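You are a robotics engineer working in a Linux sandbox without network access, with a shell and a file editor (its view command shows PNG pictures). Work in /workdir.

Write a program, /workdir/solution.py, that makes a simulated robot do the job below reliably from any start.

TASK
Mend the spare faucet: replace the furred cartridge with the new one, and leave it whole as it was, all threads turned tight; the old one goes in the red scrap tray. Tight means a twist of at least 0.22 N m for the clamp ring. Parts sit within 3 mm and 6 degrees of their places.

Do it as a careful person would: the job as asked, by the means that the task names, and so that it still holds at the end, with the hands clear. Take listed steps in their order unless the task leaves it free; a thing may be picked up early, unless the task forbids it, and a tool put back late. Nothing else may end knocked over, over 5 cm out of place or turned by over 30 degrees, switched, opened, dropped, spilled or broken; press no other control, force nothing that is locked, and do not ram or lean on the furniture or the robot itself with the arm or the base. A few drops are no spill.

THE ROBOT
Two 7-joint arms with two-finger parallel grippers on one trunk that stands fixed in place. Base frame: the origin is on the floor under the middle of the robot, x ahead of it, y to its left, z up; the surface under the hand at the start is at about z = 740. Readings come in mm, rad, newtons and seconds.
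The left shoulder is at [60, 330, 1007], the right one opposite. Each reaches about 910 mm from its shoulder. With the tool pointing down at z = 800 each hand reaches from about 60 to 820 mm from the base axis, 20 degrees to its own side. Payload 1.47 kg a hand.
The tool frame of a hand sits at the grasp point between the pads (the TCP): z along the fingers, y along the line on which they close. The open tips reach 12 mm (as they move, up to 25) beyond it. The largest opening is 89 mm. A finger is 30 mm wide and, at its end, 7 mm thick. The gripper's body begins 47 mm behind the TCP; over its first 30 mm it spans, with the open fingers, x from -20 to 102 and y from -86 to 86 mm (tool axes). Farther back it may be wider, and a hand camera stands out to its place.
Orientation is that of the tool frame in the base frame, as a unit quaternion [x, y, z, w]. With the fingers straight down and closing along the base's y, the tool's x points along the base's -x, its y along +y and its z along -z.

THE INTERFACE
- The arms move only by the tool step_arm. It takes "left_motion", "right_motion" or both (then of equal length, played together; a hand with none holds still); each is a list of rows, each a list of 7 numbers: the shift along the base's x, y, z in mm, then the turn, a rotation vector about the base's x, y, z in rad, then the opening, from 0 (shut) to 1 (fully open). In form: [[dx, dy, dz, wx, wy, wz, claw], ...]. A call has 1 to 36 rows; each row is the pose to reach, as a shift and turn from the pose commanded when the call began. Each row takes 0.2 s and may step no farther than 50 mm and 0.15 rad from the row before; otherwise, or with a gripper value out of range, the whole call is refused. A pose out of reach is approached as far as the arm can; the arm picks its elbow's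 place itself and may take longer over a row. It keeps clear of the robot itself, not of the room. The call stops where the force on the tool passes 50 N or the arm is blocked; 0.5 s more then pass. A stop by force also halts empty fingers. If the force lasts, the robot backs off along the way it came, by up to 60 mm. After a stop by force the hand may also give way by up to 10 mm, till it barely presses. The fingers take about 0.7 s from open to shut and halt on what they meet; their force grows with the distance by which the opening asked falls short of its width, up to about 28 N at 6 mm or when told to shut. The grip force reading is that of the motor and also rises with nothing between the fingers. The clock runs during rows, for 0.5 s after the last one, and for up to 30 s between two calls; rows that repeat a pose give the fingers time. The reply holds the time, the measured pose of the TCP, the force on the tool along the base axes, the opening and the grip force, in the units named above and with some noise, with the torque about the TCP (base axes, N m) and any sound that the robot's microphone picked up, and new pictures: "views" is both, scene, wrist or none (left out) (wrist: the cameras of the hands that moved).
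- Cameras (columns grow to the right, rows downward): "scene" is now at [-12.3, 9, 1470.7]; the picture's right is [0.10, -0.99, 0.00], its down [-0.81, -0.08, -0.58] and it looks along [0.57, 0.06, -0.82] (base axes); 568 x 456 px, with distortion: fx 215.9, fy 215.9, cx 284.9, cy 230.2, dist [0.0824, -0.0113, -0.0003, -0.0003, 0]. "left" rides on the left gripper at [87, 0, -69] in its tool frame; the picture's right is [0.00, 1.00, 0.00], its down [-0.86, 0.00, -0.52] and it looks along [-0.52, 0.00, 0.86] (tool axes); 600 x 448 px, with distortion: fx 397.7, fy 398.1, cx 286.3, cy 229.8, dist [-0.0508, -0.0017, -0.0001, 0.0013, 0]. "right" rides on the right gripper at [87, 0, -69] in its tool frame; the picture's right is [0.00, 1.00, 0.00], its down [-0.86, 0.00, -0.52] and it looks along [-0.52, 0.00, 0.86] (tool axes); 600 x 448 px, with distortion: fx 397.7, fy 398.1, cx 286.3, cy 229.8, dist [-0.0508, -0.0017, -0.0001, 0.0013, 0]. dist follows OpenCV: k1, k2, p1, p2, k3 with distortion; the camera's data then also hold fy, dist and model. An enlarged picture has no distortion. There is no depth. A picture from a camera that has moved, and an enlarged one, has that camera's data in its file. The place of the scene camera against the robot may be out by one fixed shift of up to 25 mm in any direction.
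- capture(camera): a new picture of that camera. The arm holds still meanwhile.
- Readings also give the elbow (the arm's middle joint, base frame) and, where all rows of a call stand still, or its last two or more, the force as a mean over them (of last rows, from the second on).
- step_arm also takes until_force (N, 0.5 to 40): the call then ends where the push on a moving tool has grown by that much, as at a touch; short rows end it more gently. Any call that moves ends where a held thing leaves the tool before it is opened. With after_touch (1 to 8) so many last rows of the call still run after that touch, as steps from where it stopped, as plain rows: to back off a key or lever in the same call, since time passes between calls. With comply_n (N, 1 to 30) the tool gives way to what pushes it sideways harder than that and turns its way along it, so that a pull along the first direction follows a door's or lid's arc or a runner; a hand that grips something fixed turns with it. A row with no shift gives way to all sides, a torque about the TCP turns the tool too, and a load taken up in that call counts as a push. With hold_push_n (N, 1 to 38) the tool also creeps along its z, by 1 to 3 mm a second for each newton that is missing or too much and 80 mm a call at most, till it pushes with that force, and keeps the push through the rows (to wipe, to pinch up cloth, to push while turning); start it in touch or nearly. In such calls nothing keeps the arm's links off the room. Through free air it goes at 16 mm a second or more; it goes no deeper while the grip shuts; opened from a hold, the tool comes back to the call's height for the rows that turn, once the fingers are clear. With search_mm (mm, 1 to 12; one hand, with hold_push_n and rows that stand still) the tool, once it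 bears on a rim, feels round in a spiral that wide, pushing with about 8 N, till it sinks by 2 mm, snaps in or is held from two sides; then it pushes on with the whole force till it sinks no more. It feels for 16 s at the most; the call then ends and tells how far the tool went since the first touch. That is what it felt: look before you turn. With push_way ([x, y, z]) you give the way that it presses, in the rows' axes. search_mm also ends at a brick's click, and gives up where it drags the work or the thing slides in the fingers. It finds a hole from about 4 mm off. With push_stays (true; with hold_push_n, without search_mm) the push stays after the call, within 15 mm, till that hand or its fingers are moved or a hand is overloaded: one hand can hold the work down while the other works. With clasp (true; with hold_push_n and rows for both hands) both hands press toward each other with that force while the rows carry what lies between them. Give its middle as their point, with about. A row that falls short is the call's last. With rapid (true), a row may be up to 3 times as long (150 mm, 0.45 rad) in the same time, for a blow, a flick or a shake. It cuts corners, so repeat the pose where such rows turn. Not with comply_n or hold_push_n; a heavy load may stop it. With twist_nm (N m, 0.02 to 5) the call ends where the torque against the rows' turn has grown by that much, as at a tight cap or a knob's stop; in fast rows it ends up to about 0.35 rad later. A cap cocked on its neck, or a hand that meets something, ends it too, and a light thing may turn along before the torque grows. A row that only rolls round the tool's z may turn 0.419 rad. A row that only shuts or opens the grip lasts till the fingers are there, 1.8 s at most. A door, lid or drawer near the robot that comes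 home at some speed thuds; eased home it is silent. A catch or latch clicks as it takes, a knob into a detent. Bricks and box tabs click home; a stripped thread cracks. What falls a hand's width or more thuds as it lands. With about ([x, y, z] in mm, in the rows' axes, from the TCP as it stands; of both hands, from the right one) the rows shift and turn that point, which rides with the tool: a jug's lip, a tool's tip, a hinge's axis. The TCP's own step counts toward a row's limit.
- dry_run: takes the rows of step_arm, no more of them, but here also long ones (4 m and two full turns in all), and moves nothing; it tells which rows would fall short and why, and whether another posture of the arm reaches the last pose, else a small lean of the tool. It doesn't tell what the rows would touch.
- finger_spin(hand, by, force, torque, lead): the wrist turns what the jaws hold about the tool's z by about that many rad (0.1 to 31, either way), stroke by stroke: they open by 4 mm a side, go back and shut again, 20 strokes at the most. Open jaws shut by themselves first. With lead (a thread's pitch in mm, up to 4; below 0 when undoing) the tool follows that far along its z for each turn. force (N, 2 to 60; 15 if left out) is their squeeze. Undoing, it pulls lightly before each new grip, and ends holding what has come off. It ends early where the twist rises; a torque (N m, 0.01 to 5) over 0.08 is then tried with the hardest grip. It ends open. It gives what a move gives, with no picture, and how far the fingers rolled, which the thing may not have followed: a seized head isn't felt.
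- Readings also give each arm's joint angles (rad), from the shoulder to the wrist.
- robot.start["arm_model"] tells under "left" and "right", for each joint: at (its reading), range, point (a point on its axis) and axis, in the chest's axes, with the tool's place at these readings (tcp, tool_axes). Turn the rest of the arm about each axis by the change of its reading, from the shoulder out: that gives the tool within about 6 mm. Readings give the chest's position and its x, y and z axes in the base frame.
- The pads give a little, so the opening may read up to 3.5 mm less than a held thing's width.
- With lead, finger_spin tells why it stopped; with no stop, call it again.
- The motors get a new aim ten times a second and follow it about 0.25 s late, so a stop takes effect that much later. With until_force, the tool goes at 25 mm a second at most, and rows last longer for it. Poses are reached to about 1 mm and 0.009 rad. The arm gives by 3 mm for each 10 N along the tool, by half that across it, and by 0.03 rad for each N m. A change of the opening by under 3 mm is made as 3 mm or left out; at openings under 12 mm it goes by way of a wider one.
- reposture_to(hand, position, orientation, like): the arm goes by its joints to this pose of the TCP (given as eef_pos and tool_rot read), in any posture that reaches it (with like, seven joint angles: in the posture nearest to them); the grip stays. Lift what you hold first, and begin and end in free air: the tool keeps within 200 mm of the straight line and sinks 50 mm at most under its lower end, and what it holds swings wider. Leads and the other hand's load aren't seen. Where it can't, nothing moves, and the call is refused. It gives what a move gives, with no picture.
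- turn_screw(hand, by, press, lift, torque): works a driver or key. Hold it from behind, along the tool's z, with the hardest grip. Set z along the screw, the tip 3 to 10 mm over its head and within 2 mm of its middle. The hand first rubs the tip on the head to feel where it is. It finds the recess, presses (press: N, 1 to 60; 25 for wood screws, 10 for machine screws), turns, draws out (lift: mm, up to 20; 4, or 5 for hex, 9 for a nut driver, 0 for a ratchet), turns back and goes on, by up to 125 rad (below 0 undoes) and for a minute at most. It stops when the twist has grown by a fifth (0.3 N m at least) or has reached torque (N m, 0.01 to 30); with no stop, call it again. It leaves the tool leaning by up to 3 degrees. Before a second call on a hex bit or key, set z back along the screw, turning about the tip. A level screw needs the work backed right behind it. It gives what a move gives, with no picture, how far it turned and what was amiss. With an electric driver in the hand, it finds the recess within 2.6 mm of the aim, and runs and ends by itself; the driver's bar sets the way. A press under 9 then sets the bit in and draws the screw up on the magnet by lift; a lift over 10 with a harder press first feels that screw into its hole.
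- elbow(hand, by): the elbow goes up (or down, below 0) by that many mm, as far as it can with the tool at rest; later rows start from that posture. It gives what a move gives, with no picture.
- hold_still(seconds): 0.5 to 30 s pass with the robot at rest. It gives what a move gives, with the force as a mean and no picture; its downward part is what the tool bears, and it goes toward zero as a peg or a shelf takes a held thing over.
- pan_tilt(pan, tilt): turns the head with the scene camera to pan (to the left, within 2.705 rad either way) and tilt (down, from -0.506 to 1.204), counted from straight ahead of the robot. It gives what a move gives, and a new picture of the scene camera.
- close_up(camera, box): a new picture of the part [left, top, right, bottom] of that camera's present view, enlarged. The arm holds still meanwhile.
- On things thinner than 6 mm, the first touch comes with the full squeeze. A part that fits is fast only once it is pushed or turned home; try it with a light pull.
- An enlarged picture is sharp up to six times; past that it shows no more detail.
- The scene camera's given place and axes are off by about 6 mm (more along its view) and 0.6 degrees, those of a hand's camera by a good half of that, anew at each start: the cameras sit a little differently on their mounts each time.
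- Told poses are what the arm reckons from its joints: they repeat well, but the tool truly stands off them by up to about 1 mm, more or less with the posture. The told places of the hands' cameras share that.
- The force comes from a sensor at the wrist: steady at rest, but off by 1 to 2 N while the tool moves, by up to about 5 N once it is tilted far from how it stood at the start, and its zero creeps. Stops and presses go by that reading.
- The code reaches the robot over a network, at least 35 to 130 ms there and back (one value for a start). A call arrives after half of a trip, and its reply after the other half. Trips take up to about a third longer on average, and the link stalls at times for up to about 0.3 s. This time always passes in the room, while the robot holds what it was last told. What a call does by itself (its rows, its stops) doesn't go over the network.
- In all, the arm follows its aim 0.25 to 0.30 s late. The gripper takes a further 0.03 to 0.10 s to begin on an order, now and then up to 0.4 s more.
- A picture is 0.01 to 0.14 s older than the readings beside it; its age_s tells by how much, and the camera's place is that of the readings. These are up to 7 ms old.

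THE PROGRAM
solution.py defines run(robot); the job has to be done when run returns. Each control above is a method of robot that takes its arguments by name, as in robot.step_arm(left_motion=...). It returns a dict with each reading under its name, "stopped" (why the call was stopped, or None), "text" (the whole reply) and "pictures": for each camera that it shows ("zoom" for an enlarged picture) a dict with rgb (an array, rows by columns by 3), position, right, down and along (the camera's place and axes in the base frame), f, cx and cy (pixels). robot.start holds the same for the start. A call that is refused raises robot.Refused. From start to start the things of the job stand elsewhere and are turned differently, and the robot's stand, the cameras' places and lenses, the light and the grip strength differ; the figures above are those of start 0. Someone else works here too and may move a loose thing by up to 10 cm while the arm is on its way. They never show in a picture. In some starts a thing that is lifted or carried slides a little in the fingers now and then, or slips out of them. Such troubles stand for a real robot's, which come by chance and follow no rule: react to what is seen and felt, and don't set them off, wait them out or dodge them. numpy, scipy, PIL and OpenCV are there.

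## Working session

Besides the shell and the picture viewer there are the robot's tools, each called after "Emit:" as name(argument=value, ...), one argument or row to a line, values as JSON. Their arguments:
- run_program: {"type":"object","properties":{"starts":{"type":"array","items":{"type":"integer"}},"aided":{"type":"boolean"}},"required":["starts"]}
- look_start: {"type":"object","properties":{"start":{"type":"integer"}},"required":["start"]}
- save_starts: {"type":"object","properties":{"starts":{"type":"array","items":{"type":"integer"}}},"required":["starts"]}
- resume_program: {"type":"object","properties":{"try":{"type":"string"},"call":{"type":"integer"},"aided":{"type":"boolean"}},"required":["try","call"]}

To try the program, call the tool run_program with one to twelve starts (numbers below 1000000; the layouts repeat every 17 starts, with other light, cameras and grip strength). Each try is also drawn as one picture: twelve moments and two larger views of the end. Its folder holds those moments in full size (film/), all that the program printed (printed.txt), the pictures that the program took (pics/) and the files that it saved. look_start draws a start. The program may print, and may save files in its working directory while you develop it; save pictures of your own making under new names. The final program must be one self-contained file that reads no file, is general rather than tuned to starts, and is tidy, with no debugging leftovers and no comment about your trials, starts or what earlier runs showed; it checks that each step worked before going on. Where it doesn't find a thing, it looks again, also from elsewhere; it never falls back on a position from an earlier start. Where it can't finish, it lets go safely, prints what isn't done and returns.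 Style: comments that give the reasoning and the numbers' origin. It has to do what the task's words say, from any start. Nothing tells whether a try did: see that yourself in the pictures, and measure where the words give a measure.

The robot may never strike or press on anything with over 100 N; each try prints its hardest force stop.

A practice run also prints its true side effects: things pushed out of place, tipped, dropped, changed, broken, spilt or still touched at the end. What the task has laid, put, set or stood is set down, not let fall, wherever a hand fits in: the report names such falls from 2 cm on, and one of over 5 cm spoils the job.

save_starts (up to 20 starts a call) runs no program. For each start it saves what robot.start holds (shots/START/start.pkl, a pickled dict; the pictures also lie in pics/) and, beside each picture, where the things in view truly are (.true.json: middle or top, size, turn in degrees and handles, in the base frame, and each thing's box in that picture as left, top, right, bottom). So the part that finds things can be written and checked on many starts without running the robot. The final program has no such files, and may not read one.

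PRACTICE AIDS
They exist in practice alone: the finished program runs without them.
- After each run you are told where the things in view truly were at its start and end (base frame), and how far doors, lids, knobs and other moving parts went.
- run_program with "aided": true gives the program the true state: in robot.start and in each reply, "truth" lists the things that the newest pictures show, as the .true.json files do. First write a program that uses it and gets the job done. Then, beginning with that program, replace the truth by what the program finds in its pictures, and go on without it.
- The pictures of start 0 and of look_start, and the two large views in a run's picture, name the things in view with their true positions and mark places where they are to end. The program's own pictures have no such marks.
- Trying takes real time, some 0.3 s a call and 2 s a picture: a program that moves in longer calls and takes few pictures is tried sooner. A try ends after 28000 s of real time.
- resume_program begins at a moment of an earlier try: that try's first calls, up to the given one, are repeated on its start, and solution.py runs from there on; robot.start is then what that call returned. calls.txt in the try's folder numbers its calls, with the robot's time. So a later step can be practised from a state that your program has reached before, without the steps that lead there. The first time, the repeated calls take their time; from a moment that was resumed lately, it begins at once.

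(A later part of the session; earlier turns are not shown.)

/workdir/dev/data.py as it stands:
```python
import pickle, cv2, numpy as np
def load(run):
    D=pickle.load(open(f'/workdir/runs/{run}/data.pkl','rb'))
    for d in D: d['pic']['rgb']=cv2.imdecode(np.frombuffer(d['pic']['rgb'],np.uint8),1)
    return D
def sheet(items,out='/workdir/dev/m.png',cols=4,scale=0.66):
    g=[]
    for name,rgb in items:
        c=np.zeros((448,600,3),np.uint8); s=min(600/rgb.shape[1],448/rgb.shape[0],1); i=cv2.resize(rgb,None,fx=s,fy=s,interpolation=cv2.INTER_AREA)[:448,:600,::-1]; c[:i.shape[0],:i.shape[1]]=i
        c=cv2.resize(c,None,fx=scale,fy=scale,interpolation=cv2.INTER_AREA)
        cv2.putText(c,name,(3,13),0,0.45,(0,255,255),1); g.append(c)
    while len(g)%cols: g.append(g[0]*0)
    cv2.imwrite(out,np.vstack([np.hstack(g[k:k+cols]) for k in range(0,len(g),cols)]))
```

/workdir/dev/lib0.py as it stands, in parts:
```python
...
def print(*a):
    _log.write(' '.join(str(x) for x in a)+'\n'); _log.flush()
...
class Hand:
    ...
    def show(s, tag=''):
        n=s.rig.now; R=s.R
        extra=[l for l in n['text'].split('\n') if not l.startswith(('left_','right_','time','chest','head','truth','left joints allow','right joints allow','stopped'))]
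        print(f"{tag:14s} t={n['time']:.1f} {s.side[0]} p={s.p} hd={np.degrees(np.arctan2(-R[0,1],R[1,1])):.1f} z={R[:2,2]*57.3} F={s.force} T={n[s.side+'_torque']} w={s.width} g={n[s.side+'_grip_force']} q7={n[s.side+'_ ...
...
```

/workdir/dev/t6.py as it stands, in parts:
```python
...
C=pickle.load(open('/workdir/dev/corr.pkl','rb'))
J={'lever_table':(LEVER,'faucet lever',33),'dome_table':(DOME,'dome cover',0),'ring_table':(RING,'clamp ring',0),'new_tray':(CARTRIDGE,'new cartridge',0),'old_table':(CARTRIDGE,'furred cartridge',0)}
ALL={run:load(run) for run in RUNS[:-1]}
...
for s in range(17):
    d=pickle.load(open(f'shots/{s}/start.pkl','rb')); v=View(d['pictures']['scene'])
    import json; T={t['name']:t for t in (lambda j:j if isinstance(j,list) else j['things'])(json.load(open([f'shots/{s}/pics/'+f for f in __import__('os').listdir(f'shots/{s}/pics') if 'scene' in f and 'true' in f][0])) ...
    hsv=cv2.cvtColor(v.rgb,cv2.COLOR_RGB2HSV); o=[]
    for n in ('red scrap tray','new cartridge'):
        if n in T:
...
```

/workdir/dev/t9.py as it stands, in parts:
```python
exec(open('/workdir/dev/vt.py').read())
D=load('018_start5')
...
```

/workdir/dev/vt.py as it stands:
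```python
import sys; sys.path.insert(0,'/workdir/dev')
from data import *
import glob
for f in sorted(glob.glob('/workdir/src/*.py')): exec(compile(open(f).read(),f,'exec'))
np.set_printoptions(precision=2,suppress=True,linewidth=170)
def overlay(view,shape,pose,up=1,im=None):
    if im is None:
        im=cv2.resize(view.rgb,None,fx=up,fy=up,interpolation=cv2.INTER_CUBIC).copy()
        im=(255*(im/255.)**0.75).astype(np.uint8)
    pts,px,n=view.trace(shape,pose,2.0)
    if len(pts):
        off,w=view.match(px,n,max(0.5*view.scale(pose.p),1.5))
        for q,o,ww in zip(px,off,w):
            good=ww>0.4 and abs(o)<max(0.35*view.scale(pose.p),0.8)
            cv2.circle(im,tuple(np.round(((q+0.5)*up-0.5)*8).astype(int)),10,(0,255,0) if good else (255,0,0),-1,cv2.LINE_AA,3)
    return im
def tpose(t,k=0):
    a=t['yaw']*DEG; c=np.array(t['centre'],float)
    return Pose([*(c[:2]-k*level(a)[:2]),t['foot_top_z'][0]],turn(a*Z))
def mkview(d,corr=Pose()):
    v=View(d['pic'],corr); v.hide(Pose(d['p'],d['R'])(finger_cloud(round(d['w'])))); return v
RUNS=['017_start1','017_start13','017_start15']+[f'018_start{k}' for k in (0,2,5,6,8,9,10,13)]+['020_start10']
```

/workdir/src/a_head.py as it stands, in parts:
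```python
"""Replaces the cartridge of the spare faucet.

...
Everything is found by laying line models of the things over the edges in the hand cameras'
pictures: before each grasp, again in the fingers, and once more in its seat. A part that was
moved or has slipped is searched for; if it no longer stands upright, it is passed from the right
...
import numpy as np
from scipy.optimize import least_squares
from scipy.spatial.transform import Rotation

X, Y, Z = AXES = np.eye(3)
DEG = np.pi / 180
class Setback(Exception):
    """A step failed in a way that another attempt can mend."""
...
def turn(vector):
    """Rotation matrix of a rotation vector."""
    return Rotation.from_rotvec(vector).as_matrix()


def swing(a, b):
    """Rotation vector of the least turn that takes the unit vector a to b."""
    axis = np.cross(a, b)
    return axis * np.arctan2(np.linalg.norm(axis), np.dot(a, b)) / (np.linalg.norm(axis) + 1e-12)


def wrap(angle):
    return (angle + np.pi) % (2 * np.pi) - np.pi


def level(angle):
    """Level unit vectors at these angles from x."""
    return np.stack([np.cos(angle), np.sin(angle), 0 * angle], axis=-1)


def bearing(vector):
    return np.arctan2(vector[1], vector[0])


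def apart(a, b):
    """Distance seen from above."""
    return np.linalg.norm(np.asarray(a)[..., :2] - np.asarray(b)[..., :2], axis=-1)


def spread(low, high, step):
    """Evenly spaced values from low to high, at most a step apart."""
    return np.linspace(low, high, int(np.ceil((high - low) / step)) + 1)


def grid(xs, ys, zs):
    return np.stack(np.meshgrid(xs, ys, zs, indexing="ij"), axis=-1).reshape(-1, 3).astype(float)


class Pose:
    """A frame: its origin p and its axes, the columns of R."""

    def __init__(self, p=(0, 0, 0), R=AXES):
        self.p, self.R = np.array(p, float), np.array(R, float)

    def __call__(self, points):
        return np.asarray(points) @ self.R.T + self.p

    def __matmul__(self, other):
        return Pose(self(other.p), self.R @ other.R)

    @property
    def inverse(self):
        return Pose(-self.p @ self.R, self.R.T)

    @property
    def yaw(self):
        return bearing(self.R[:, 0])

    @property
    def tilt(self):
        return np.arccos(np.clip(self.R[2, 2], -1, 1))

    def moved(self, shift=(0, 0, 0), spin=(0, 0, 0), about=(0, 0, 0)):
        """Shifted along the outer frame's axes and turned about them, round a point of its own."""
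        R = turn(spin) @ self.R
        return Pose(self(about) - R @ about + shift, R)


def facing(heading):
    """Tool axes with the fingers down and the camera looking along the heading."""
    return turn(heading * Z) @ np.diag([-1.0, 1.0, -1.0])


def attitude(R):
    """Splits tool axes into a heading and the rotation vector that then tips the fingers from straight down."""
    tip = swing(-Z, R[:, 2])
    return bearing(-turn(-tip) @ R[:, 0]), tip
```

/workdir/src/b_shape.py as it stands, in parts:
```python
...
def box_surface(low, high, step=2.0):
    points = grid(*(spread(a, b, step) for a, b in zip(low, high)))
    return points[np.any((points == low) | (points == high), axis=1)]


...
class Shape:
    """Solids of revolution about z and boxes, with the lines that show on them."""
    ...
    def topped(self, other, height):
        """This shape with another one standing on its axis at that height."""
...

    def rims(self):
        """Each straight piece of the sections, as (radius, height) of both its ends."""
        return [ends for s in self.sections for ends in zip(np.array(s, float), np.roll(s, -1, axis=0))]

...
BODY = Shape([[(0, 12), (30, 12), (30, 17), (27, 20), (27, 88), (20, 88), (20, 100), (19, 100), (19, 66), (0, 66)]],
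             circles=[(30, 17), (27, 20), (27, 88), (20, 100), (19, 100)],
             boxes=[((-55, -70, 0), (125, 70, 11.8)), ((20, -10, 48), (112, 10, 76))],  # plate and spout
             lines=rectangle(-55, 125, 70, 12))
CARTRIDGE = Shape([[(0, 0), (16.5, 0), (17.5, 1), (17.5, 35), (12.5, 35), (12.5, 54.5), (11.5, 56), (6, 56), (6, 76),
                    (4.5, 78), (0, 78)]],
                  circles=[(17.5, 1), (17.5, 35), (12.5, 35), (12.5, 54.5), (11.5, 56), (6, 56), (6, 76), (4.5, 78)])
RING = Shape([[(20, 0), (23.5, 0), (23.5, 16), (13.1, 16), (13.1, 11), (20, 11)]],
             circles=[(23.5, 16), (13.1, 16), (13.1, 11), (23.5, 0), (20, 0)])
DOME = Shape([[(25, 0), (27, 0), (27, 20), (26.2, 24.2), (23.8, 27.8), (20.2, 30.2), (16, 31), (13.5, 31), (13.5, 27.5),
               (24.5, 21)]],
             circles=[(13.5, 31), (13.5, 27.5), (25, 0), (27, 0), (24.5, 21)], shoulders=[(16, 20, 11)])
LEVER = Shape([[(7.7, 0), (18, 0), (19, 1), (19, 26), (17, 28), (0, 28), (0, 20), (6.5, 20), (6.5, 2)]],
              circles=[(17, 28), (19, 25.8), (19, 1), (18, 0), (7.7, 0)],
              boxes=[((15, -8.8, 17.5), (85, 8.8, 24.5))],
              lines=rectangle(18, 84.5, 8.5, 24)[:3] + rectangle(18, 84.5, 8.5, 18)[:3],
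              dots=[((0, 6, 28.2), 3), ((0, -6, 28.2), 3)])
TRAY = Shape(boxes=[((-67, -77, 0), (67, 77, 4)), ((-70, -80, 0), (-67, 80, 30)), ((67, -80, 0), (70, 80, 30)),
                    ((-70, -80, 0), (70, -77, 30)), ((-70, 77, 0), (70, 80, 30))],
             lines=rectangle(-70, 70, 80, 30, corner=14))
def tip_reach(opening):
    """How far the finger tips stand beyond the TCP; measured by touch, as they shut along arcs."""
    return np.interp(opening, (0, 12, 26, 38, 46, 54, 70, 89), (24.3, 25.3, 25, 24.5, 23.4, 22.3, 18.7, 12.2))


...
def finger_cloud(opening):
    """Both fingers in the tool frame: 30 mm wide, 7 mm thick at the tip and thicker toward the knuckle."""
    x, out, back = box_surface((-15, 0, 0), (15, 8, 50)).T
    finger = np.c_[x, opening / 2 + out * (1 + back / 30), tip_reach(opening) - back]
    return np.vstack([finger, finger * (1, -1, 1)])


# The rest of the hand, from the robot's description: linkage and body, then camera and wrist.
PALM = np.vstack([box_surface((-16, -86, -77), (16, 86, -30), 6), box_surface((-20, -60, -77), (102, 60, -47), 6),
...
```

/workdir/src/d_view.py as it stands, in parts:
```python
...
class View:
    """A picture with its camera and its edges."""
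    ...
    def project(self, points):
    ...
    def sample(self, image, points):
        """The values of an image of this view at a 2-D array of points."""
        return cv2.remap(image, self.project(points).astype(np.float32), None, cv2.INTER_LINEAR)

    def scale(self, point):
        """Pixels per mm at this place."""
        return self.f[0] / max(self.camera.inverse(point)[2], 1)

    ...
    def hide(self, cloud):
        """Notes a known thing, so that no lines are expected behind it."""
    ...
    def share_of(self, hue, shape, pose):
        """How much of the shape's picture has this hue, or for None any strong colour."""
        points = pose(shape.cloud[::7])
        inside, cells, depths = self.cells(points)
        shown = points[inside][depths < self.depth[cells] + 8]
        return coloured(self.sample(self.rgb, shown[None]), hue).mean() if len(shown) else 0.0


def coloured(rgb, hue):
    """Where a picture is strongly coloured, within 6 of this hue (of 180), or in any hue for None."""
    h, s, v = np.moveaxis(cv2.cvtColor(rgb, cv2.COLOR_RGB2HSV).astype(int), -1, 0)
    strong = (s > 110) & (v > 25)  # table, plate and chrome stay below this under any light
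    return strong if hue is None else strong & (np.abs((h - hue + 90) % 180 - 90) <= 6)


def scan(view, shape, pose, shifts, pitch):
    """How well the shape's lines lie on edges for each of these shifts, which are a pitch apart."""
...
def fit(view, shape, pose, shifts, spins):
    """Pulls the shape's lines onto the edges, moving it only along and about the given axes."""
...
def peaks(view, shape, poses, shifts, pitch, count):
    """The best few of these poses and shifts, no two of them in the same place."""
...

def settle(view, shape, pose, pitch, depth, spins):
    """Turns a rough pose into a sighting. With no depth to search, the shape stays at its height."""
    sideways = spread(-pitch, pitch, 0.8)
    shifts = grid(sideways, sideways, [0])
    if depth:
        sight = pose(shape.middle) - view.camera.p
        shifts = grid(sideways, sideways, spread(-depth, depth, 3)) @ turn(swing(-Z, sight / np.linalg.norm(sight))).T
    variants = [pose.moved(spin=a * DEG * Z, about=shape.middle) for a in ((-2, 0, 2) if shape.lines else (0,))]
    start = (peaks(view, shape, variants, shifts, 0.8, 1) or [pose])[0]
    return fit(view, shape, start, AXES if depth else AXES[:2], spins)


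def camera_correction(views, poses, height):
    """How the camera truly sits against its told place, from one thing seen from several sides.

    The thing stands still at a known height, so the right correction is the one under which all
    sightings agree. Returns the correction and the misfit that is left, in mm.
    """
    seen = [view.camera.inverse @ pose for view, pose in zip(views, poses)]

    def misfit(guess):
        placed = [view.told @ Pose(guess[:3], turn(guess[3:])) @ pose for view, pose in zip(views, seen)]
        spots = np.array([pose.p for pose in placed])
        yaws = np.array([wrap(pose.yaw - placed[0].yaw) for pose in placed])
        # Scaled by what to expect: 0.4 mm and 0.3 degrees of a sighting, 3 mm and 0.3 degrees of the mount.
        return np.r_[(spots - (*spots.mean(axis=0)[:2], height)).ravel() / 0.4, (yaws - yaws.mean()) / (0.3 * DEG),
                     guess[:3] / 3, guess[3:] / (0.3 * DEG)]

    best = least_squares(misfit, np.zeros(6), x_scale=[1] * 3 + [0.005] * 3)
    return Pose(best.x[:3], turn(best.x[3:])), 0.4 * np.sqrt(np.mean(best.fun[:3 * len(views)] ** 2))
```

View /workdir/dev/m.png

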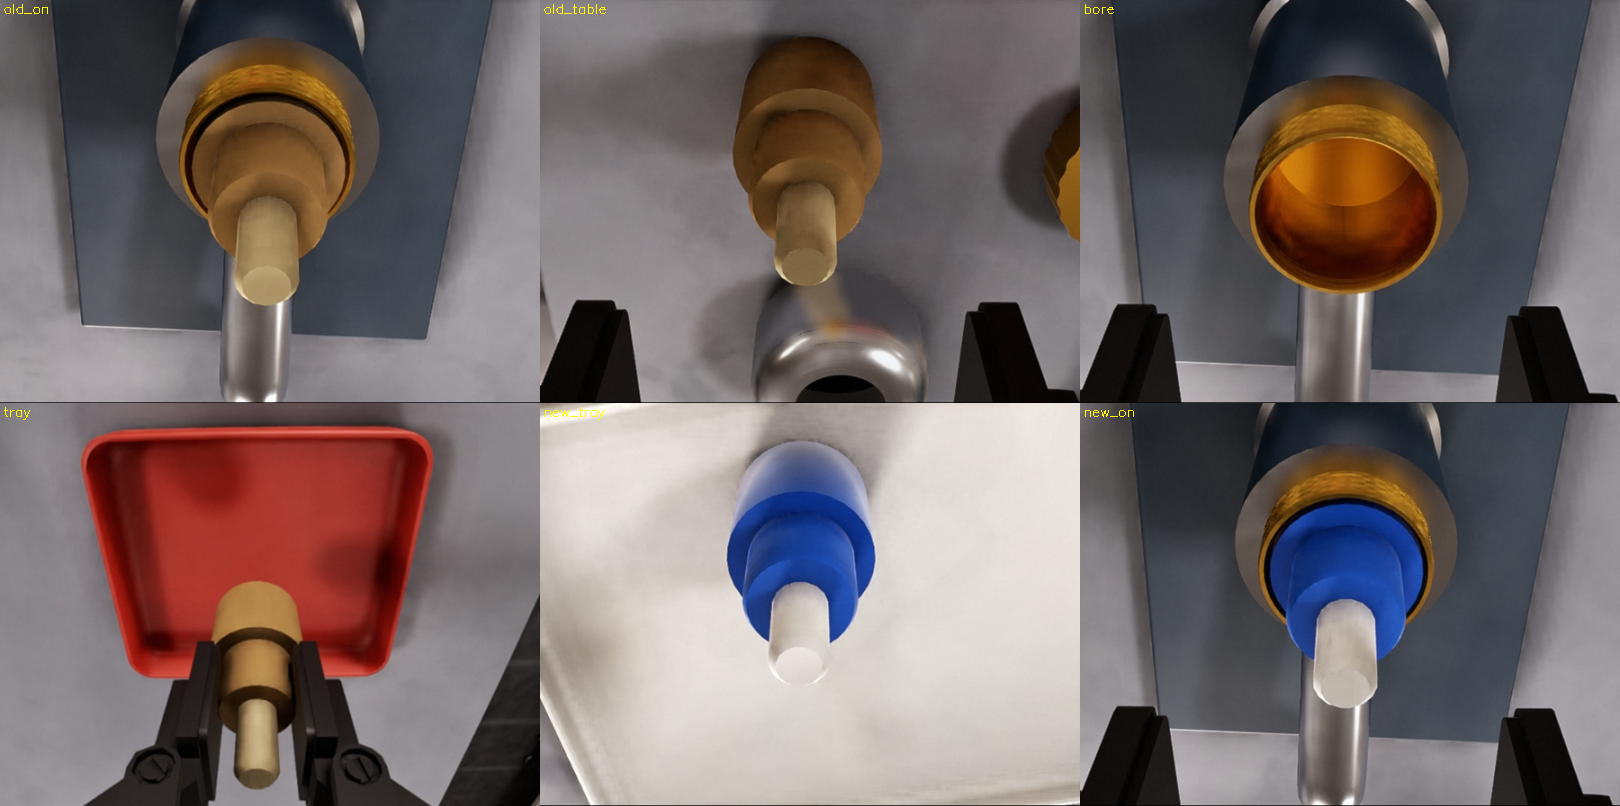

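```bash
cd /workdir; python3 - <<'EOF'
import re
p='src/a_head.py'; s=open(p).read()
s=s.replace("from scipy.optimize import least_squares\n","from scipy.optimize import least_squares\nfrom scipy.spatial import cKDTree\n")
s=s.replace('''    def moved(self, shift''','''    def at_height(self, z):
        return Pose((*self.p[:2], z), self.R)

    def moved(self, shift''')
open(p,'w').write(s)

p='src/b_shape.py'; s=open(p).read()
i=s.index("# The rest of the hand")
s=s[:i]+'''# The rest of the hand, from the robot's description: the two linkages, the body, then camera and wrist.
PALM = np.vstack([box_surface((-16, 30, -77), (16, 86, -30), 6), box_surface((-16, -86, -77), (16, -30, -30), 6),
                  box_surface((-20, -60, -77), (102, 60, -47), 6), box_surface((-45, -50, -200), (110, 50, -77), 8)])
'''
open(p,'w').write(s)

p='src/d_view.py'; s=open(p).read()
i=s.index("def settle("); j=s.index("def camera_correction")
s=s[:i]+'''def settle(view, shape, poses, side, depth, spins):
    """Turns the best of some rough poses into a sighting. They may be out by so much across and along the view."""
    sight = poses[0](shape.middle) - view.camera.p
    frame = turn(swing(-Z, sight / np.linalg.norm(sight)))
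    for pitch, side, depth in ((2.0, side, depth), (0.8, 2.4, min(depth, 6))):
        across = spread(-side, side, pitch)
        shifts = grid(across, across, spread(-depth, depth, 3 * pitch)) @ frame.T
        if not shape.round:
            poses = [pose.moved(spin=a * pitch / shape.radius * Z, about=shape.middle)
                     for pose in poses for a in (-2, 0, 2)]
        poses = peaks(view, shape, poses, shifts, pitch, 1) or poses[:1]
    return fit(view, shape, poses[0], AXES, spins)


'''+s[j:]
open(p,'w').write(s)

p='src/b_shape.py'; s=open(p).read()
s=s.replace('''    def rims(self):''','''    @property
    def round(self):
        return not self.lines

    def rims(self):''')
open(p,'w').write(s)
EOF
cat > src/e_bench.py <<'EOF'


# ------------------------------------------------------------------------------------------- table

CELL = 2  # mm
CELLS = grid(np.arange(150, 1050, CELL), np.arange(-800, 800, CELL), [0]).reshape(450, 800, 3)  # all within reach


def cells_of(points):
    index = ((points[..., :2] - CELLS[0, 0, :2]) / CELL + 0.5).astype(int).clip(0, np.subtract(CELLS.shape[:2], 1))
    return index[..., 0], index[..., 1]


def room(mask):
    """For each cell of a mask, the distance to the nearest one outside it."""
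    return CELL * cv2.distanceTransform(mask.astype(np.uint8), cv2.DIST_L2, 5).clip(0, 1e4)


def patches(mask):
    """The connected parts of a mask, the largest first."""
    count, labels, stats, _ = cv2.connectedComponentsWithStats(mask.astype(np.uint8))
    return [labels == k for k in sorted(range(1, count), key=lambda k: -stats[k, cv2.CC_STAT_AREA])[:12]]


class Bench:
    """The table from above, as the scene camera shows it."""

    def __init__(self, link):
        self.link = link
        self.level = 740.0        # roughly, until it has been touched
        self.shift = np.zeros(3)  # by which things appear displaced in the scene camera
        self.first = self.view = None

    def look(self):
        self.view = View(self.link("pan_tilt", pan=0.0, tilt=0.95)["pictures"]["scene"])
        self.first = self.first or self.view
        self.chart()

    def align(self, thing):
        """Measures the scene camera's error on a thing that a hand has seen."""
        across = spread(-48, 48, 3)  # 25 mm of fixed shift, and the mount's play seen from 0.9 m
        for seen in peaks(self.view, thing.shape, [thing.pose], grid(across, across, [0]), 3, 1):
            self.shift = seen.p - thing.pose.p
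        self.chart()

    def from_above(self, view):
        return view.sample(view.rgb, CELLS + self.level * Z + self.shift)

    def chart(self):
        """The free top is the largest area without edges, and the table is its hull."""
        self.rgb = self.from_above(self.view)
        shade = np.log(cv2.GaussianBlur(self.rgb.astype(np.float32), (0, 0), 2) + 15)
        slope = np.hypot(*np.gradient(shade, CELL, axis=(0, 1))).max(axis=2)
        cores = patches(room(slope < 0.009) > 14)  # an edge of 10 % in a blur of 4 mm; narrow gaps don't connect
        if not cores:
            raise Setback("no table in sight")
        self.free = room(~cores[0]) < 20
        hull = cv2.convexHull(cv2.findNonZero(self.free.astype(np.uint8)))
        self.table = cv2.fillConvexPoly(np.zeros(self.free.shape, np.uint8), hull, 1) > 0
        # What is wide and hides the table as far as its back edge stands tall: the leaflet.
        back = CELLS[self.table][:, 0].max()
        self.tall = np.zeros_like(self.free)
        for core in patches(room(self.table & ~self.free) > 45):
            if CELLS[core][:, 0].max() > back - 80:
                self.tall |= room(~core) < 50

    def spots(self, mask):
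        """The middles of a mask's patches on the table, the largest first."""
        solid = room(mask & self.table & ~self.tall) > 4
        return [CELLS[patch].mean(axis=0) + self.level * Z for patch in patches(solid)]

    def hints(self, thing):
        """Where the scene camera suggests a thing: by its colour, as the dark plate, or by a change."""
        if thing.hue is not None:
            return self.spots(coloured(self.rgb, thing.hue))
        if isinstance(thing, Faucet):
            light = self.rgb.max(axis=2)
            return self.spots(light < 0.6 * np.median(light[self.free]))
        change = cv2.absdiff(self.rgb, self.from_above(self.first)).max(axis=2)
        return self.spots(cv2.GaussianBlur(change, (0, 0), 3) > 0.15 * np.median(self.rgb[self.free]))
EOF
cat > src/f_hand.py <<'EOF'


# ------------------------------------------------------------------------------------------ things

ON_FOOT, ON_TOP, ON_SIDE = AXES, turn(np.pi * X), turn(np.pi / 2 * Y)
# On its side, the lever's arm slopes down from the 19 mm hub to its 9 mm half width in 85 mm: by 7 degrees.
LEVER_RESTS = (ON_FOOT, ON_TOP) + tuple(turn(7 * DEG * Y) @ turn(side * np.pi / 2 * X) for side in (-1, 1))
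RED, BRASS, BLUE = 2, 16, 112  # hues, of 180


@dataclass(eq=False)
class Thing:
    name: str
    shape: Shape
    hue: int = None          # None for grey things and chrome
    rests: tuple = (ON_FOOT,)  # the ways in which it can lie on a table
    pose: Pose = None        # where it was last seen, if it should still be there
    spot: np.ndarray = None  # where to begin a search for it

    spins = (Z,)  # the axes about which it may have turned

    @property
    def focus(self):
        """The middle, in its own frame, and the radius of what a close look has to show."""
        return self.shape.middle, self.shape.radius + 12

    def resting(self, R, spot):
        """Its pose with these axes, its middle over a spot and its lowest point on it."""
        return Pose(spot - (*(R @ self.shape.middle)[:2], (self.shape.cloud @ R[2]).min()), R)

    def turned(self, pose, pitch):
        """A pose in all the ways that it can face, with its far end going round in steps of about a pitch."""
        if self.shape.round and abs(pose.R[2, 2]) > 0.99:
            return [pose]
        return [pose.moved(spin=angle * Z, about=self.shape.middle)
                for angle in spread(0, 2 * np.pi, 1.3 * pitch / self.shape.radius)[1:]]

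    def has_colour(self, view, pose):
        # Over half of a coloured thing's picture has its hue; chrome mirrors a little of the colours round it.
        share = view.share_of(self.hue, self.shape, pose)
        return share < 0.3 if self.hue is None else share > 0.25

    def is_in(self, view, sighting):
        """A true sighting has 45 to 80 % of its lines on edges, a chance one at most 30 %."""
        return sighting.quality > 0.35 and self.has_colour(view, sighting.pose)


class Faucet(Thing):
    """The body with those parts that are known to be home."""

    def build(self, parts):
        self.parts, self.shape = list(parts), BODY
        for part in parts:
            self.shape = self.shape.topped(part.shape, part.seat)
            part.pose = None

    @property
    def focus(self):
        return (self.shape.cloud[:, 2].max() - 20) * Z, 55

    def has_colour(self, view, pose):
        return True

    def bears(self, part):
        """Whether a part is on the faucet's axis, above the plate."""
        return apart(part.pose.p, self.pose.p) < 20 and part.pose.p[2] > self.pose.p[2] + 50


@dataclass(eq=False)
class Part(Thing):
    width: float = 0     # between the fingers, in the grasp by which it is mounted
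    tips: float = 2      # height of the finger tips over its foot in that grasp
    handle: tuple = ()   # where else it can be held, with room left for that grasp
    seat: float = 0      # height of its foot over the faucet's, when it is home
    proud: float = 0     # how far over that it comes to rest before it is fastened
    pitch: float = 0     # of its thread, if it has one
    press: float = None  # the opening at which the finger tips press it home, if it snaps on

    spins = AXES

    def grasp(self, heading=0.0):
        """The tool's pose in the part's frame for the grasp by which it is mounted."""
        return Pose((self.tips + tip_reach(self.width)) * Z, facing(heading))

    def aim(self, R):
        """The best heading for taking it, if it matters: the camera has to be out of the way of what follows."""
        if self.shape.round:
            return bearing(R[:, 2]) if abs(R[2, 2]) < 0.75 else None
        return bearing(R[:, 0] if R[2, 2] > 0.75 else -R[:, 0])

    def levelled(self, R, aim):
        """These axes tipped into the nearest way of resting, and then turned to that aim."""
        ups = [rest[2] for rest in self.rests]
        if self.shape.round:
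            ups = [np.hypot(*up[:2]) * level(bearing(R[2])) + up[2] * Z for up in ups]
        R = turn(swing(R @ max(ups, key=lambda up: up @ R[2]), Z)) @ R
        return R if self.aim(R) is None else turn((aim - self.aim(R)) * Z) @ R

    def grasps(self, usual):
        """Tool poses that take it as it lies, each with the width between the fingers and a cost."""
        cloud, aim = self.pose(self.shape.cloud), self.aim(self.pose.R)
        handle = self.pose(self.handle)
        points = [(np.maximum(handle - 8 * Z, (-1e4, -1e4, cloud[:, 2].min() + 2)), 100)]  # the tips pass its middle
        if self.pose.R[2, 2] > 0.75:
            points.append((self.pose(self.tips * Z), 0))
        for point, cost in points:
            for off in spread(-np.pi, np.pi, 15 * DEG)[1:] if aim is None else (0, np.pi):
                upright = Pose(point, facing(off + (usual if aim is None else aim)))
                x, y, z = upright.inverse(cloud).T
                between = y[(np.abs(x) < 15) & (z < 0)]
                width = np.ptp(between)
                for lean in (0, -20 * DEG, 20 * DEG):  # a leaning finger dips a corner, 15 mm from its middle
                    tips = upright @ Pose((0, between.min() + width / 2, -15 * abs(np.sin(lean))), turn(lean * Y))
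                    yield tips @ Pose(-tip_reach(width) * Z), width, cost + 15 * abs(off) + 200 * abs(lean)


# ------------------------------------------------------------------------------------------- hands

class Link:
    """The robot, with its latest readings."""

    def __init__(self, robot):
        self.robot, self.now = robot, robot.start
        self.snapped = False

    def __call__(self, control, **arguments):
        try:
            reply = getattr(self.robot, control)(**arguments)
        except self.robot.Refused as refusal:
            raise Setback(f"the robot refused: {refusal}") from refusal
        if "left_eef_pos" in reply:
            self.now = reply
        self.snapped |= any(line.startswith("heard") and "snap" in line for line in reply["text"].splitlines())
        return reply


class Hand:
    def __init__(self, link, side):
        self.link, self.side = link, side
        self.sign = 1 if side == "left" else -1
        self.shoulder = np.add(link.now["chest position"], link.now["arm_model"][side]["point"][0])
        self.usual = self.sign * np.pi / 2  # a heading with the wrist well within its range
        self.home = Pose(self.shoulder + (270, self.sign * 150, 75), facing(self.usual))  # out of the head's view
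        self.claw = 1.0
        self.part, self.held = None, None  # what it holds, and that part's pose in the tool frame
        self.lens = View(link.now["pictures"][side])
        self.mount = self.pose.inverse @ self.lens.camera
        self.correction = Pose()
        self.doubt = 10.0  # mm by which the camera's told place may be out, until it is calibrated

    def reading(self, name):
        return self.link.now[f"{self.side}_{name}"]

    @property
    def pose(self):
        return Pose(self.reading("eef_pos"), Rotation.from_quat(self.reading("tool_rot")).as_matrix())

    @property
    def opening(self):
        return self.reading("gripper_width")

    @property
    def wrist(self):
        return self.reading("joint angles")[6]

    @property
    def heading(self):
        """Counted through whole turns: the last joint reads about -2.5 rad at heading 0."""
        rough = self.sign * (self.wrist + 2.5)
        return rough + wrap(attitude(self.pose.R)[0] - rough)

    def wound(self, heading):
        """This heading as the wrist would take it: within half a turn of the middle of its range."""
        return self.sign * 2.5 + wrap(heading - self.sign * 2.5)

    def strain(self, pose):
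        """How far the last joint would be from its middle; with the fingers level it reads 1 rad less."""
        heading, tip = attitude(pose.R)
        return abs(self.sign * self.wound(heading) - 2.5 - max(self.sign * -tip[0], 0) / (np.pi / 2))

    def overreach(self, point):
        """How far out of reach a point is with the fingers down; the wrist is 247 over the TCP and 76 aside."""
        rise = point[..., 2] + 247 - self.shoulder[2]
        return apart(point, self.shoulder) - 76 - np.sqrt(np.maximum(635 ** 2 - rise ** 2, 0))

    def reaches(self, pose):
        """The last joint's range is 3.05 rad either way; the rest of it is left for the arm's own posture."""
        return self.overreach(pose.p) < 0 and self.strain(pose) < 2.65

    def cloud(self, *openings):
        """Points of the hand in the tool frame, with the fingers at each of these openings."""
        return np.vstack([finger_cloud(round(opening))[::3] for opening in openings] + [PALM])

    def path(self, goal, step):
        """Poses on the straight way to the goal, with the wrist going round on the side that it can."""
        start = self.pose
        (heading, tip), (_, first_tip) = attitude(goal.R), attitude(start.R)
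        first, last = self.heading, self.wound(heading)
        angle = abs(last - first) + np.linalg.norm(tip - first_tip)
        count = int(max(np.linalg.norm(goal.p - start.p) / step, angle / 0.14)) + 1  # a row may turn by 0.15
        return [Pose(start.p + s * (goal.p - start.p),
                     turn(first_tip + s * (tip - first_tip)) @ facing(first + s * (last - first)))
                for s in np.arange(1, count + 1) / count]

    def play(self, steps, **options):
        """Runs rows of shift and turn. Tells whether one of the options' stops ended them."""
        rows = [[*map(float, step), self.claw] for step in steps]
        stopped = self.link("step_arm", **{self.side + "_motion": rows}, **options)["stopped"] or ""
        if self.part and ("left the tool" in stopped or self.opening < 2):
            part, self.part = self.part, None
            part.spot = (self.pose @ self.held)(part.shape.middle)
            raise Setback(f"the {part.name} slipped out of the fingers")
        if stopped and not options:
            raise Setback(f"the {self.side} hand was stopped: {stopped}")
        return bool(stopped)

    def move(self, goal, step=40, **options):
        """Goes straight to a pose, in rows of so many mm. Tells whether one of the options' stops ended it."""
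        poses = self.path(goal, step)
        count = 20 if abs(self.wound(attitude(goal.R)[0]) - self.heading) > 1.5 else 36  # under half a turn a call
        for first in range(0, len(poses), count):
            start = self.pose
            if self.play([np.r_[pose.p - start.p, Rotation.from_matrix(pose.R @ start.R.T).as_rotvec()]
                          for pose in poses[first:first + count]], **options):
                return True
        return False

    def feel(self, goal):
        """Goes to a pose until something is touched. A stop takes 0.25 s, which at 10 mm/s adds about 8 N."""
        return self.move(goal, 2, until_force=3.5)

    def spin(self, angle, rise=0.0, step=0.4, **options):
        """Rolls about the upright, anticlockwise from above."""
        count = int(abs(angle) / step) + 1
        return self.play([(0, 0, rise * s, 0, 0, angle * s) for s in np.arange(1, count + 1) / count], **options)

    def open(self, opening):
        self.part, self.claw = None, float(min(opening / 89, 1))
        self.play(np.zeros((2, 6)))

    def grip(self, width):
        self.claw = 0.0
        self.play(np.zeros((3, 6)))
        if not max(width - 6, 2) < self.opening < width + 3:  # the pads give by up to 3.5 mm
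            raise Setback(f"the fingers shut to {self.opening:.0f} mm instead of {width:.0f}")

    def look(self, point, radius):
        """An enlarged picture of a ball round this point, with the fingers noted."""
        self.lens.camera = self.pose @ self.mount
        half = max(radius * self.lens.scale(point), 38) * np.array([4 / 3, 1])  # sharp up to six times
        half = np.minimum(half, self.lens.size / 2)
        centre = self.lens.project(point).clip(half, self.lens.size - half)
        box = [int(round(edge)) for edge in (*(centre - half), *(centre + half))]
        view = View(self.link("close_up", camera=self.side, box=box)["pictures"]["zoom"], self.correction)
        view.hide(self.pose(finger_cloud(round(self.opening))))
        return view
EOF
cat > dev/t10.py <<'EOF'
exec(open('/workdir/dev/vt.py').read())
import json,os
g=[]; pics=[]
for run in RUNS[:-1]:
    d=[d for d in load(run) if d['tag']=='scene'][0]; pics.append((run,d['pic'],d['truth']))
for s in (3,4,7,11,12,14,16):
    d=pickle.load(open(f'shots/{s}/start.pkl','rb'))
    T={t['name']:t for t in (lambda j:j if isinstance(j,list) else j['things'])(json.load(open([f'shots/{s}/pics/'+f for f in os.listdir(f'shots/{s}/pics') if 'scene' in f and 'true' in f][0])))}
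    pics.append((str(s),d['pictures']['scene'],T))
for run,pic,T in pics[:16]:
    b=Bench(None); b.view=b.first=View(pic); b.chart()
    f=Faucet('f',BODY); f.build([Part('',s,seat=h) for s,h in ((CARTRIDGE,66),(RING,90),(DOME,88),(LEVER,124))])
    hs=[b.hints(f),b.hints(Thing('',TRAY,RED)),b.hints(Thing('',CARTRIDGE,BLUE))]
    if 'spare faucet' in T:
        f.pose=tpose(T['spare faucet'],35); b.align(f)
    im=b.rgb.copy(); im[b.free]=im[b.free]*0.7+(0,60,0); im[b.tall]=im[b.tall]*0.6+(90,0,0); im[~b.table]//=3
    print(run,b.shift,[(len(h),(h[0][:2]-np.array(T[n].get('centre',T[n].get('top'))[:2])).round() if h and n in T else None) for h,n in zip(hs,('spare faucet','scrap tray','new cartridge'))], f.pose and (f.pose.p, round(room(~b.tall)[cells_of(f.pose.p)])))
    for n,t in T.items():
        c=cells_of(np.array(t.get('centre',t.get('top')),float)); cv2.circle(im,(int(c[1]),int(c[0])),4,(255,255,0),-1)
    im=cv2.resize(im[::-1,::-1,::-1],None,fx=.5,fy=.5,interpolation=cv2.INTER_AREA)
    cv2.putText(im,run,(4,14),0,0.5,(0,255,255)); g.append(im)
while len(g)%4: g.append(g[0]*0)
cv2.imwrite('dev/m.png',np.vstack([np.hstack(g[k:k+4]) for k in range(0,len(g),4)]))
EOF
python3 dev/t10.py
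```

```text
017_start1 [ 3. -3.  0.] [(10, array([-31., -14.])), (1, array([12.,  5.])), (1, array([ 23., -11.]))] (array([523.21,  27.72, 740.  ]), 190)
017_start13 [-15.   9.   0.] [(12, array([-37.,  18.])), (1, array([ 1., 14.])), (0, None)] (array([676.39, -82.01, 740.  ]), 20000)
017_start15 [-6.  6.  0.] [(4, array([-129.,  319.])), (1, array([8., 7.])), (1, array([15., -2.]))] (array([505.39, -52.01, 740.  ]), 0)
018_start0 [-3.  6.  0.] [(12, array([-33.,  10.])), (3, array([9., 6.])), (0, None)] (array([512.47, -36.04, 740.  ]), 20000)
018_start2 [-15. -18.   0.] [(5, array([-35., -23.])), (1, array([  1., -16.])), (1, array([  5., -26.]))] (array([630.61, -59.01, 740.  ]), 126)
018_start5 [-21.   9.   0.] [(12, array([-150.,  352.])), (1, array([-2., 17.])), (1, array([-4.,  1.]))] (array([553.83, -67.05, 740.  ]), 0)
018_start6 [-6.  6.  0.] [(8, array([-26.,   5.])), (2, array([8., 8.])), (1, array([16., -7.]))] (array([639.44, -77.09, 740.  ]), 129)
018_start8 [-33.   3.   0.] [(11, array([-110.,  341.])), (1, array([-13.,   3.])), (1, array([-13.,   6.]))] (array([527.13,  37.1 , 740.  ]), 0)
018_start9 [0. 0. 0.] [(8, array([-16.,  -7.])), (1, array([20.,  1.])), (1, array([26., -8.]))] (array([661.39, -62.01, 740.  ]), 129)
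018_start10 [-21.  -3.   0.] [(5, array([-56., 355.])), (1, array([-2., -3.])), (1, array([  0., -17.]))] (array([ 535.47, -144.04,  740.  ]), 0)
018_start13 [-15.   9.   0.] [(12, array([-37.,  18.])), (1, array([ 1., 14.])), (0, None)] (array([676.39, -82.01, 740.  ]), 20000)
3 [-9.  9.  0.] [(6, array([-23.,   2.])), (0, None), (1, array([8., 0.]))] (array([578.52, -15.43, 740.  ]), 0)
4 [9. 6. 0.] [(10, array([-6.,  5.])), (2, array([24., 13.])), (0, None)] (array([604.73, -28.26, 740.  ]), 437)
7 [3. 9. 0.] [(12, array([ 306., -543.])), (1, array([18., 14.])), (1, array([19.,  0.]))] (array([482.05,  -4.13, 740.  ]), 0)
11 [6. 6. 0.] [(8, array([215., 398.])), (2, array([15., 15.])), (0, None)] (array([630.39,  27.99, 740.  ]), 20000)
12 [-3.  3.  0.] [(5, array([ 184., -472.])), (1, array([22.,  4.])), (0, None)] (array([ 616.61, -129.01,  740.  ]), 0)
```

View /workdir/dev/m.png

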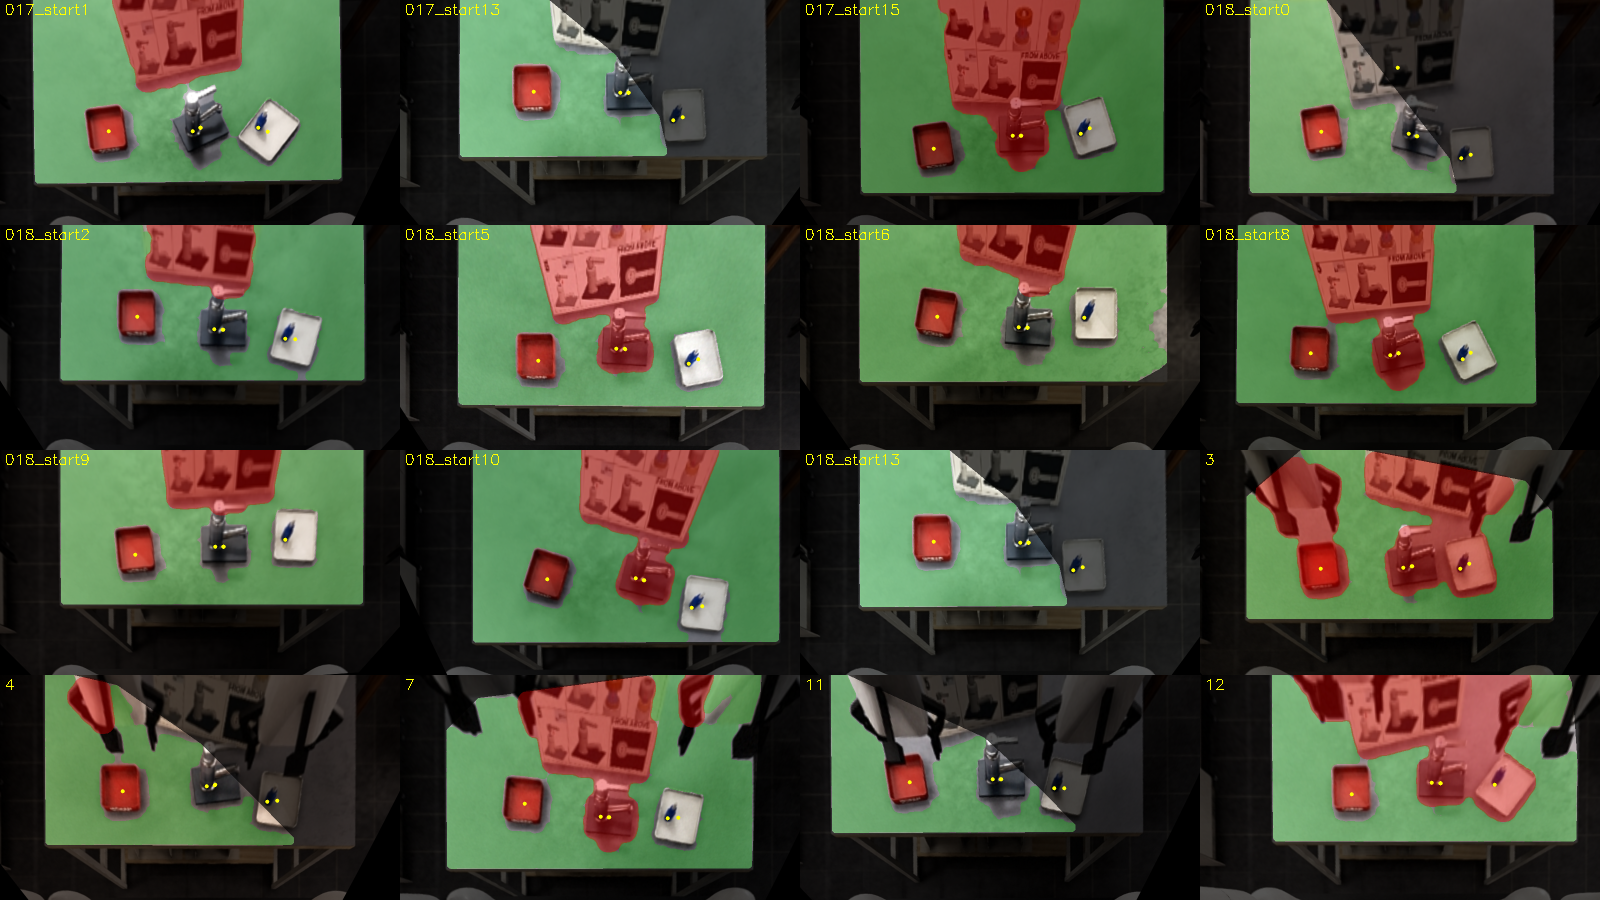

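```bash
cd /workdir; cat > dev/t11.py <<'EOF'
exec(open('/workdir/dev/vt.py').read())
import json,os
items=[]
for s in range(17):
    d=pickle.load(open(f'shots/{s}/start.pkl','rb'))
    T={}
    for f in os.listdir(f'shots/{s}/pics'):
        if 'true' in f:
            j=json.load(open(f'shots/{s}/pics/'+f)); T.update({t['name']:t for t in (j if isinstance(j,list) else j['things'])})
    F=tpose(T['spare faucet'],35); L=T.get('faucet leaflet')
    o=lambda p,sh,z: round(apart(p,sh)-76-np.sqrt(635**2-(z+247-1007)**2))
    print(s,F.p[:2].round(),'over',o(F.p,(60,-330),970),'tray',T.get('scrap tray',{}).get('top'),o(T['scrap tray']['top'],(60,330),880) if 'scrap tray' in T else None, L and (L['centre'],L['size'],L['yaw'],L['tilt'],L['foot_top_z']))
D=load('018_start0'); d=[d for d in D if d['tag']=='scene'][0]
items=[('scene',cv2.resize(d['pic']['rgb'][90:260,190:417],None,fx=2.64,fy=2.64,interpolation=cv2.INTER_CUBIC))]
D=load('017_start15'); d=[d for d in D if d['tag']=='scene'][0]
items+=[('scene',cv2.resize(d['pic']['rgb'][90:260,190:417],None,fx=2.64,fy=2.64,interpolation=cv2.INTER_CUBIC))]
items+=[(d['tag'],d['pic']['rgb']) for d in D if d['tag'] in ('high','parts_high')]
sheet(items,cols=2,scale=1)
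EOF
python3 dev/t11.py
```

```text
0 [512. -36.] over -136 tray [521.0, 313.0, 744.0] -238 ([777.0, 7.0, 873.0], [420.0, 193.0, 265.0], -81.0, 0, [740.0, 1005.0])
1 [523.  28.] over -90 tray [524.0, 364.0, 744.0] -234 None
2 [631. -59.] over -44 tray [681.0, 249.0, 744.0] -73 None
3 [579. -15.] over -69 tray [573.0, 315.0, 744.0] -186 None
4 [605. -28.] over -53 tray [583.0, 308.0, 744.0] -176 None
5 [554. -67.] over -116 tray [506.0, 246.0, 744.0] -246 None
6 [639. -77.] over -43 tray [682.0, 249.0, 744.0] -72 None
7 [482.  -4.] over -142 tray [533.0, 299.0, 744.0] -226 None
8 [527.  37.] over -81 tray [535.0, 356.0, 744.0] -224 None
9 [661. -62.] over -17 tray [630.0, 257.0, 744.0] -125 None
10 [ 535. -144.] over -165 tray [532.0, 210.0, 744.0] -213 None
11 [630.  28.] over -2 tray [619.0, 360.0, 744.0] -140 None
12 [ 617. -129.] over -83 tray [571.0, 192.0, 744.0] -170 None
13 [676. -82.] over -11 tray [682.0, 264.0, 744.0] -74 None
14 [604.  -8.] over -43 tray [572.0, 290.0, 744.0] -186 None
15 [505. -52.] over -150 tray [453.0, 263.0, 744.0] -301 None
16 [461. -65.] over -194 tray [489.0, 258.0, 744.0] -265 None
```

View /workdir/dev/m.png

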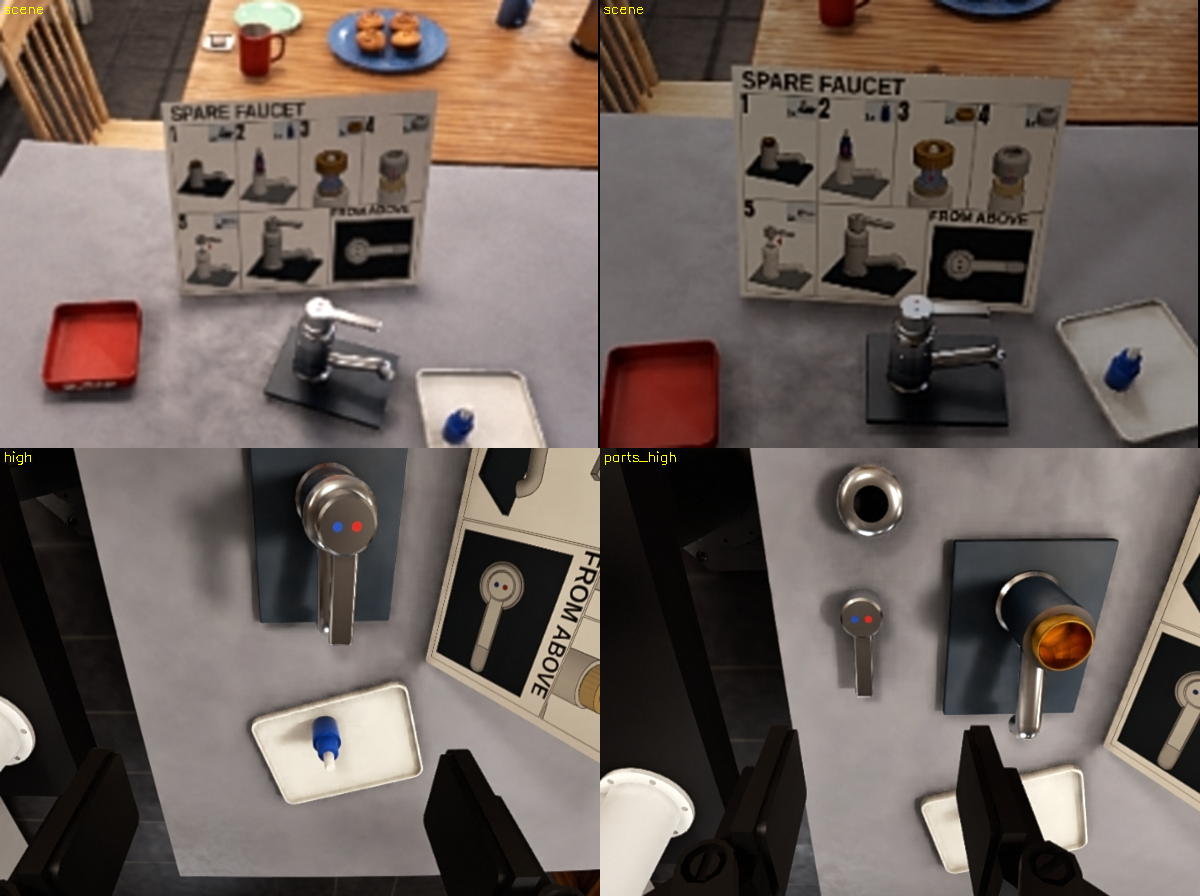

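```bash
cd /workdir; cat > dev/t12.py <<'EOF'
exec(open('/workdir/dev/vt.py').read())
import json,os,time
d=[d for d in load('018_start0') if d['tag']=='scene'][0]; v=View(d['pic'])
a=-81*DEG+np.pi/2
base=Pose(np.array([777,7,740])-96.5*level(a),turn(a*Z))
for back in range(60,200,10):
  for foot in (0,):
    c=[(0,-210,foot),(0,210,foot),(back,210,265),(back,-210,265)]
    sh=Shape(lines=[(c[k],c[k-1]) for k in range(4)],boxes=[((5,-5,0),(10,5,1))])
    S=grid(spread(-30,30,2),spread(-30,30,2),[0]); sc=scan(v,sh,base,S,2.5); print(back,round(sc.max(),2),S[sc.argmax()])
EOF
python3 dev/t12.py
```

```text
60 4.6 [20.  2.  0.]
70 4.86 [16.  2.  0.]
80 3.81 [16.  2.  0.]
90 4.03 [30.  8.  0.]
100 5.8 [24.  6.  0.]
110 6.88 [20.  6.  0.]
120 6.5 [16.  6.  0.]
130 5.29 [16.  6.  0.]
140 5.5 [18.  6.  0.]
150 6.13 [18.  6.  0.]
160 6.35 [16.  4.  0.]
170 5.8 [16.  4.  0.]
180 5.34 [16.  4.  0.]
190 4.73 [16.  4.  0.]
```

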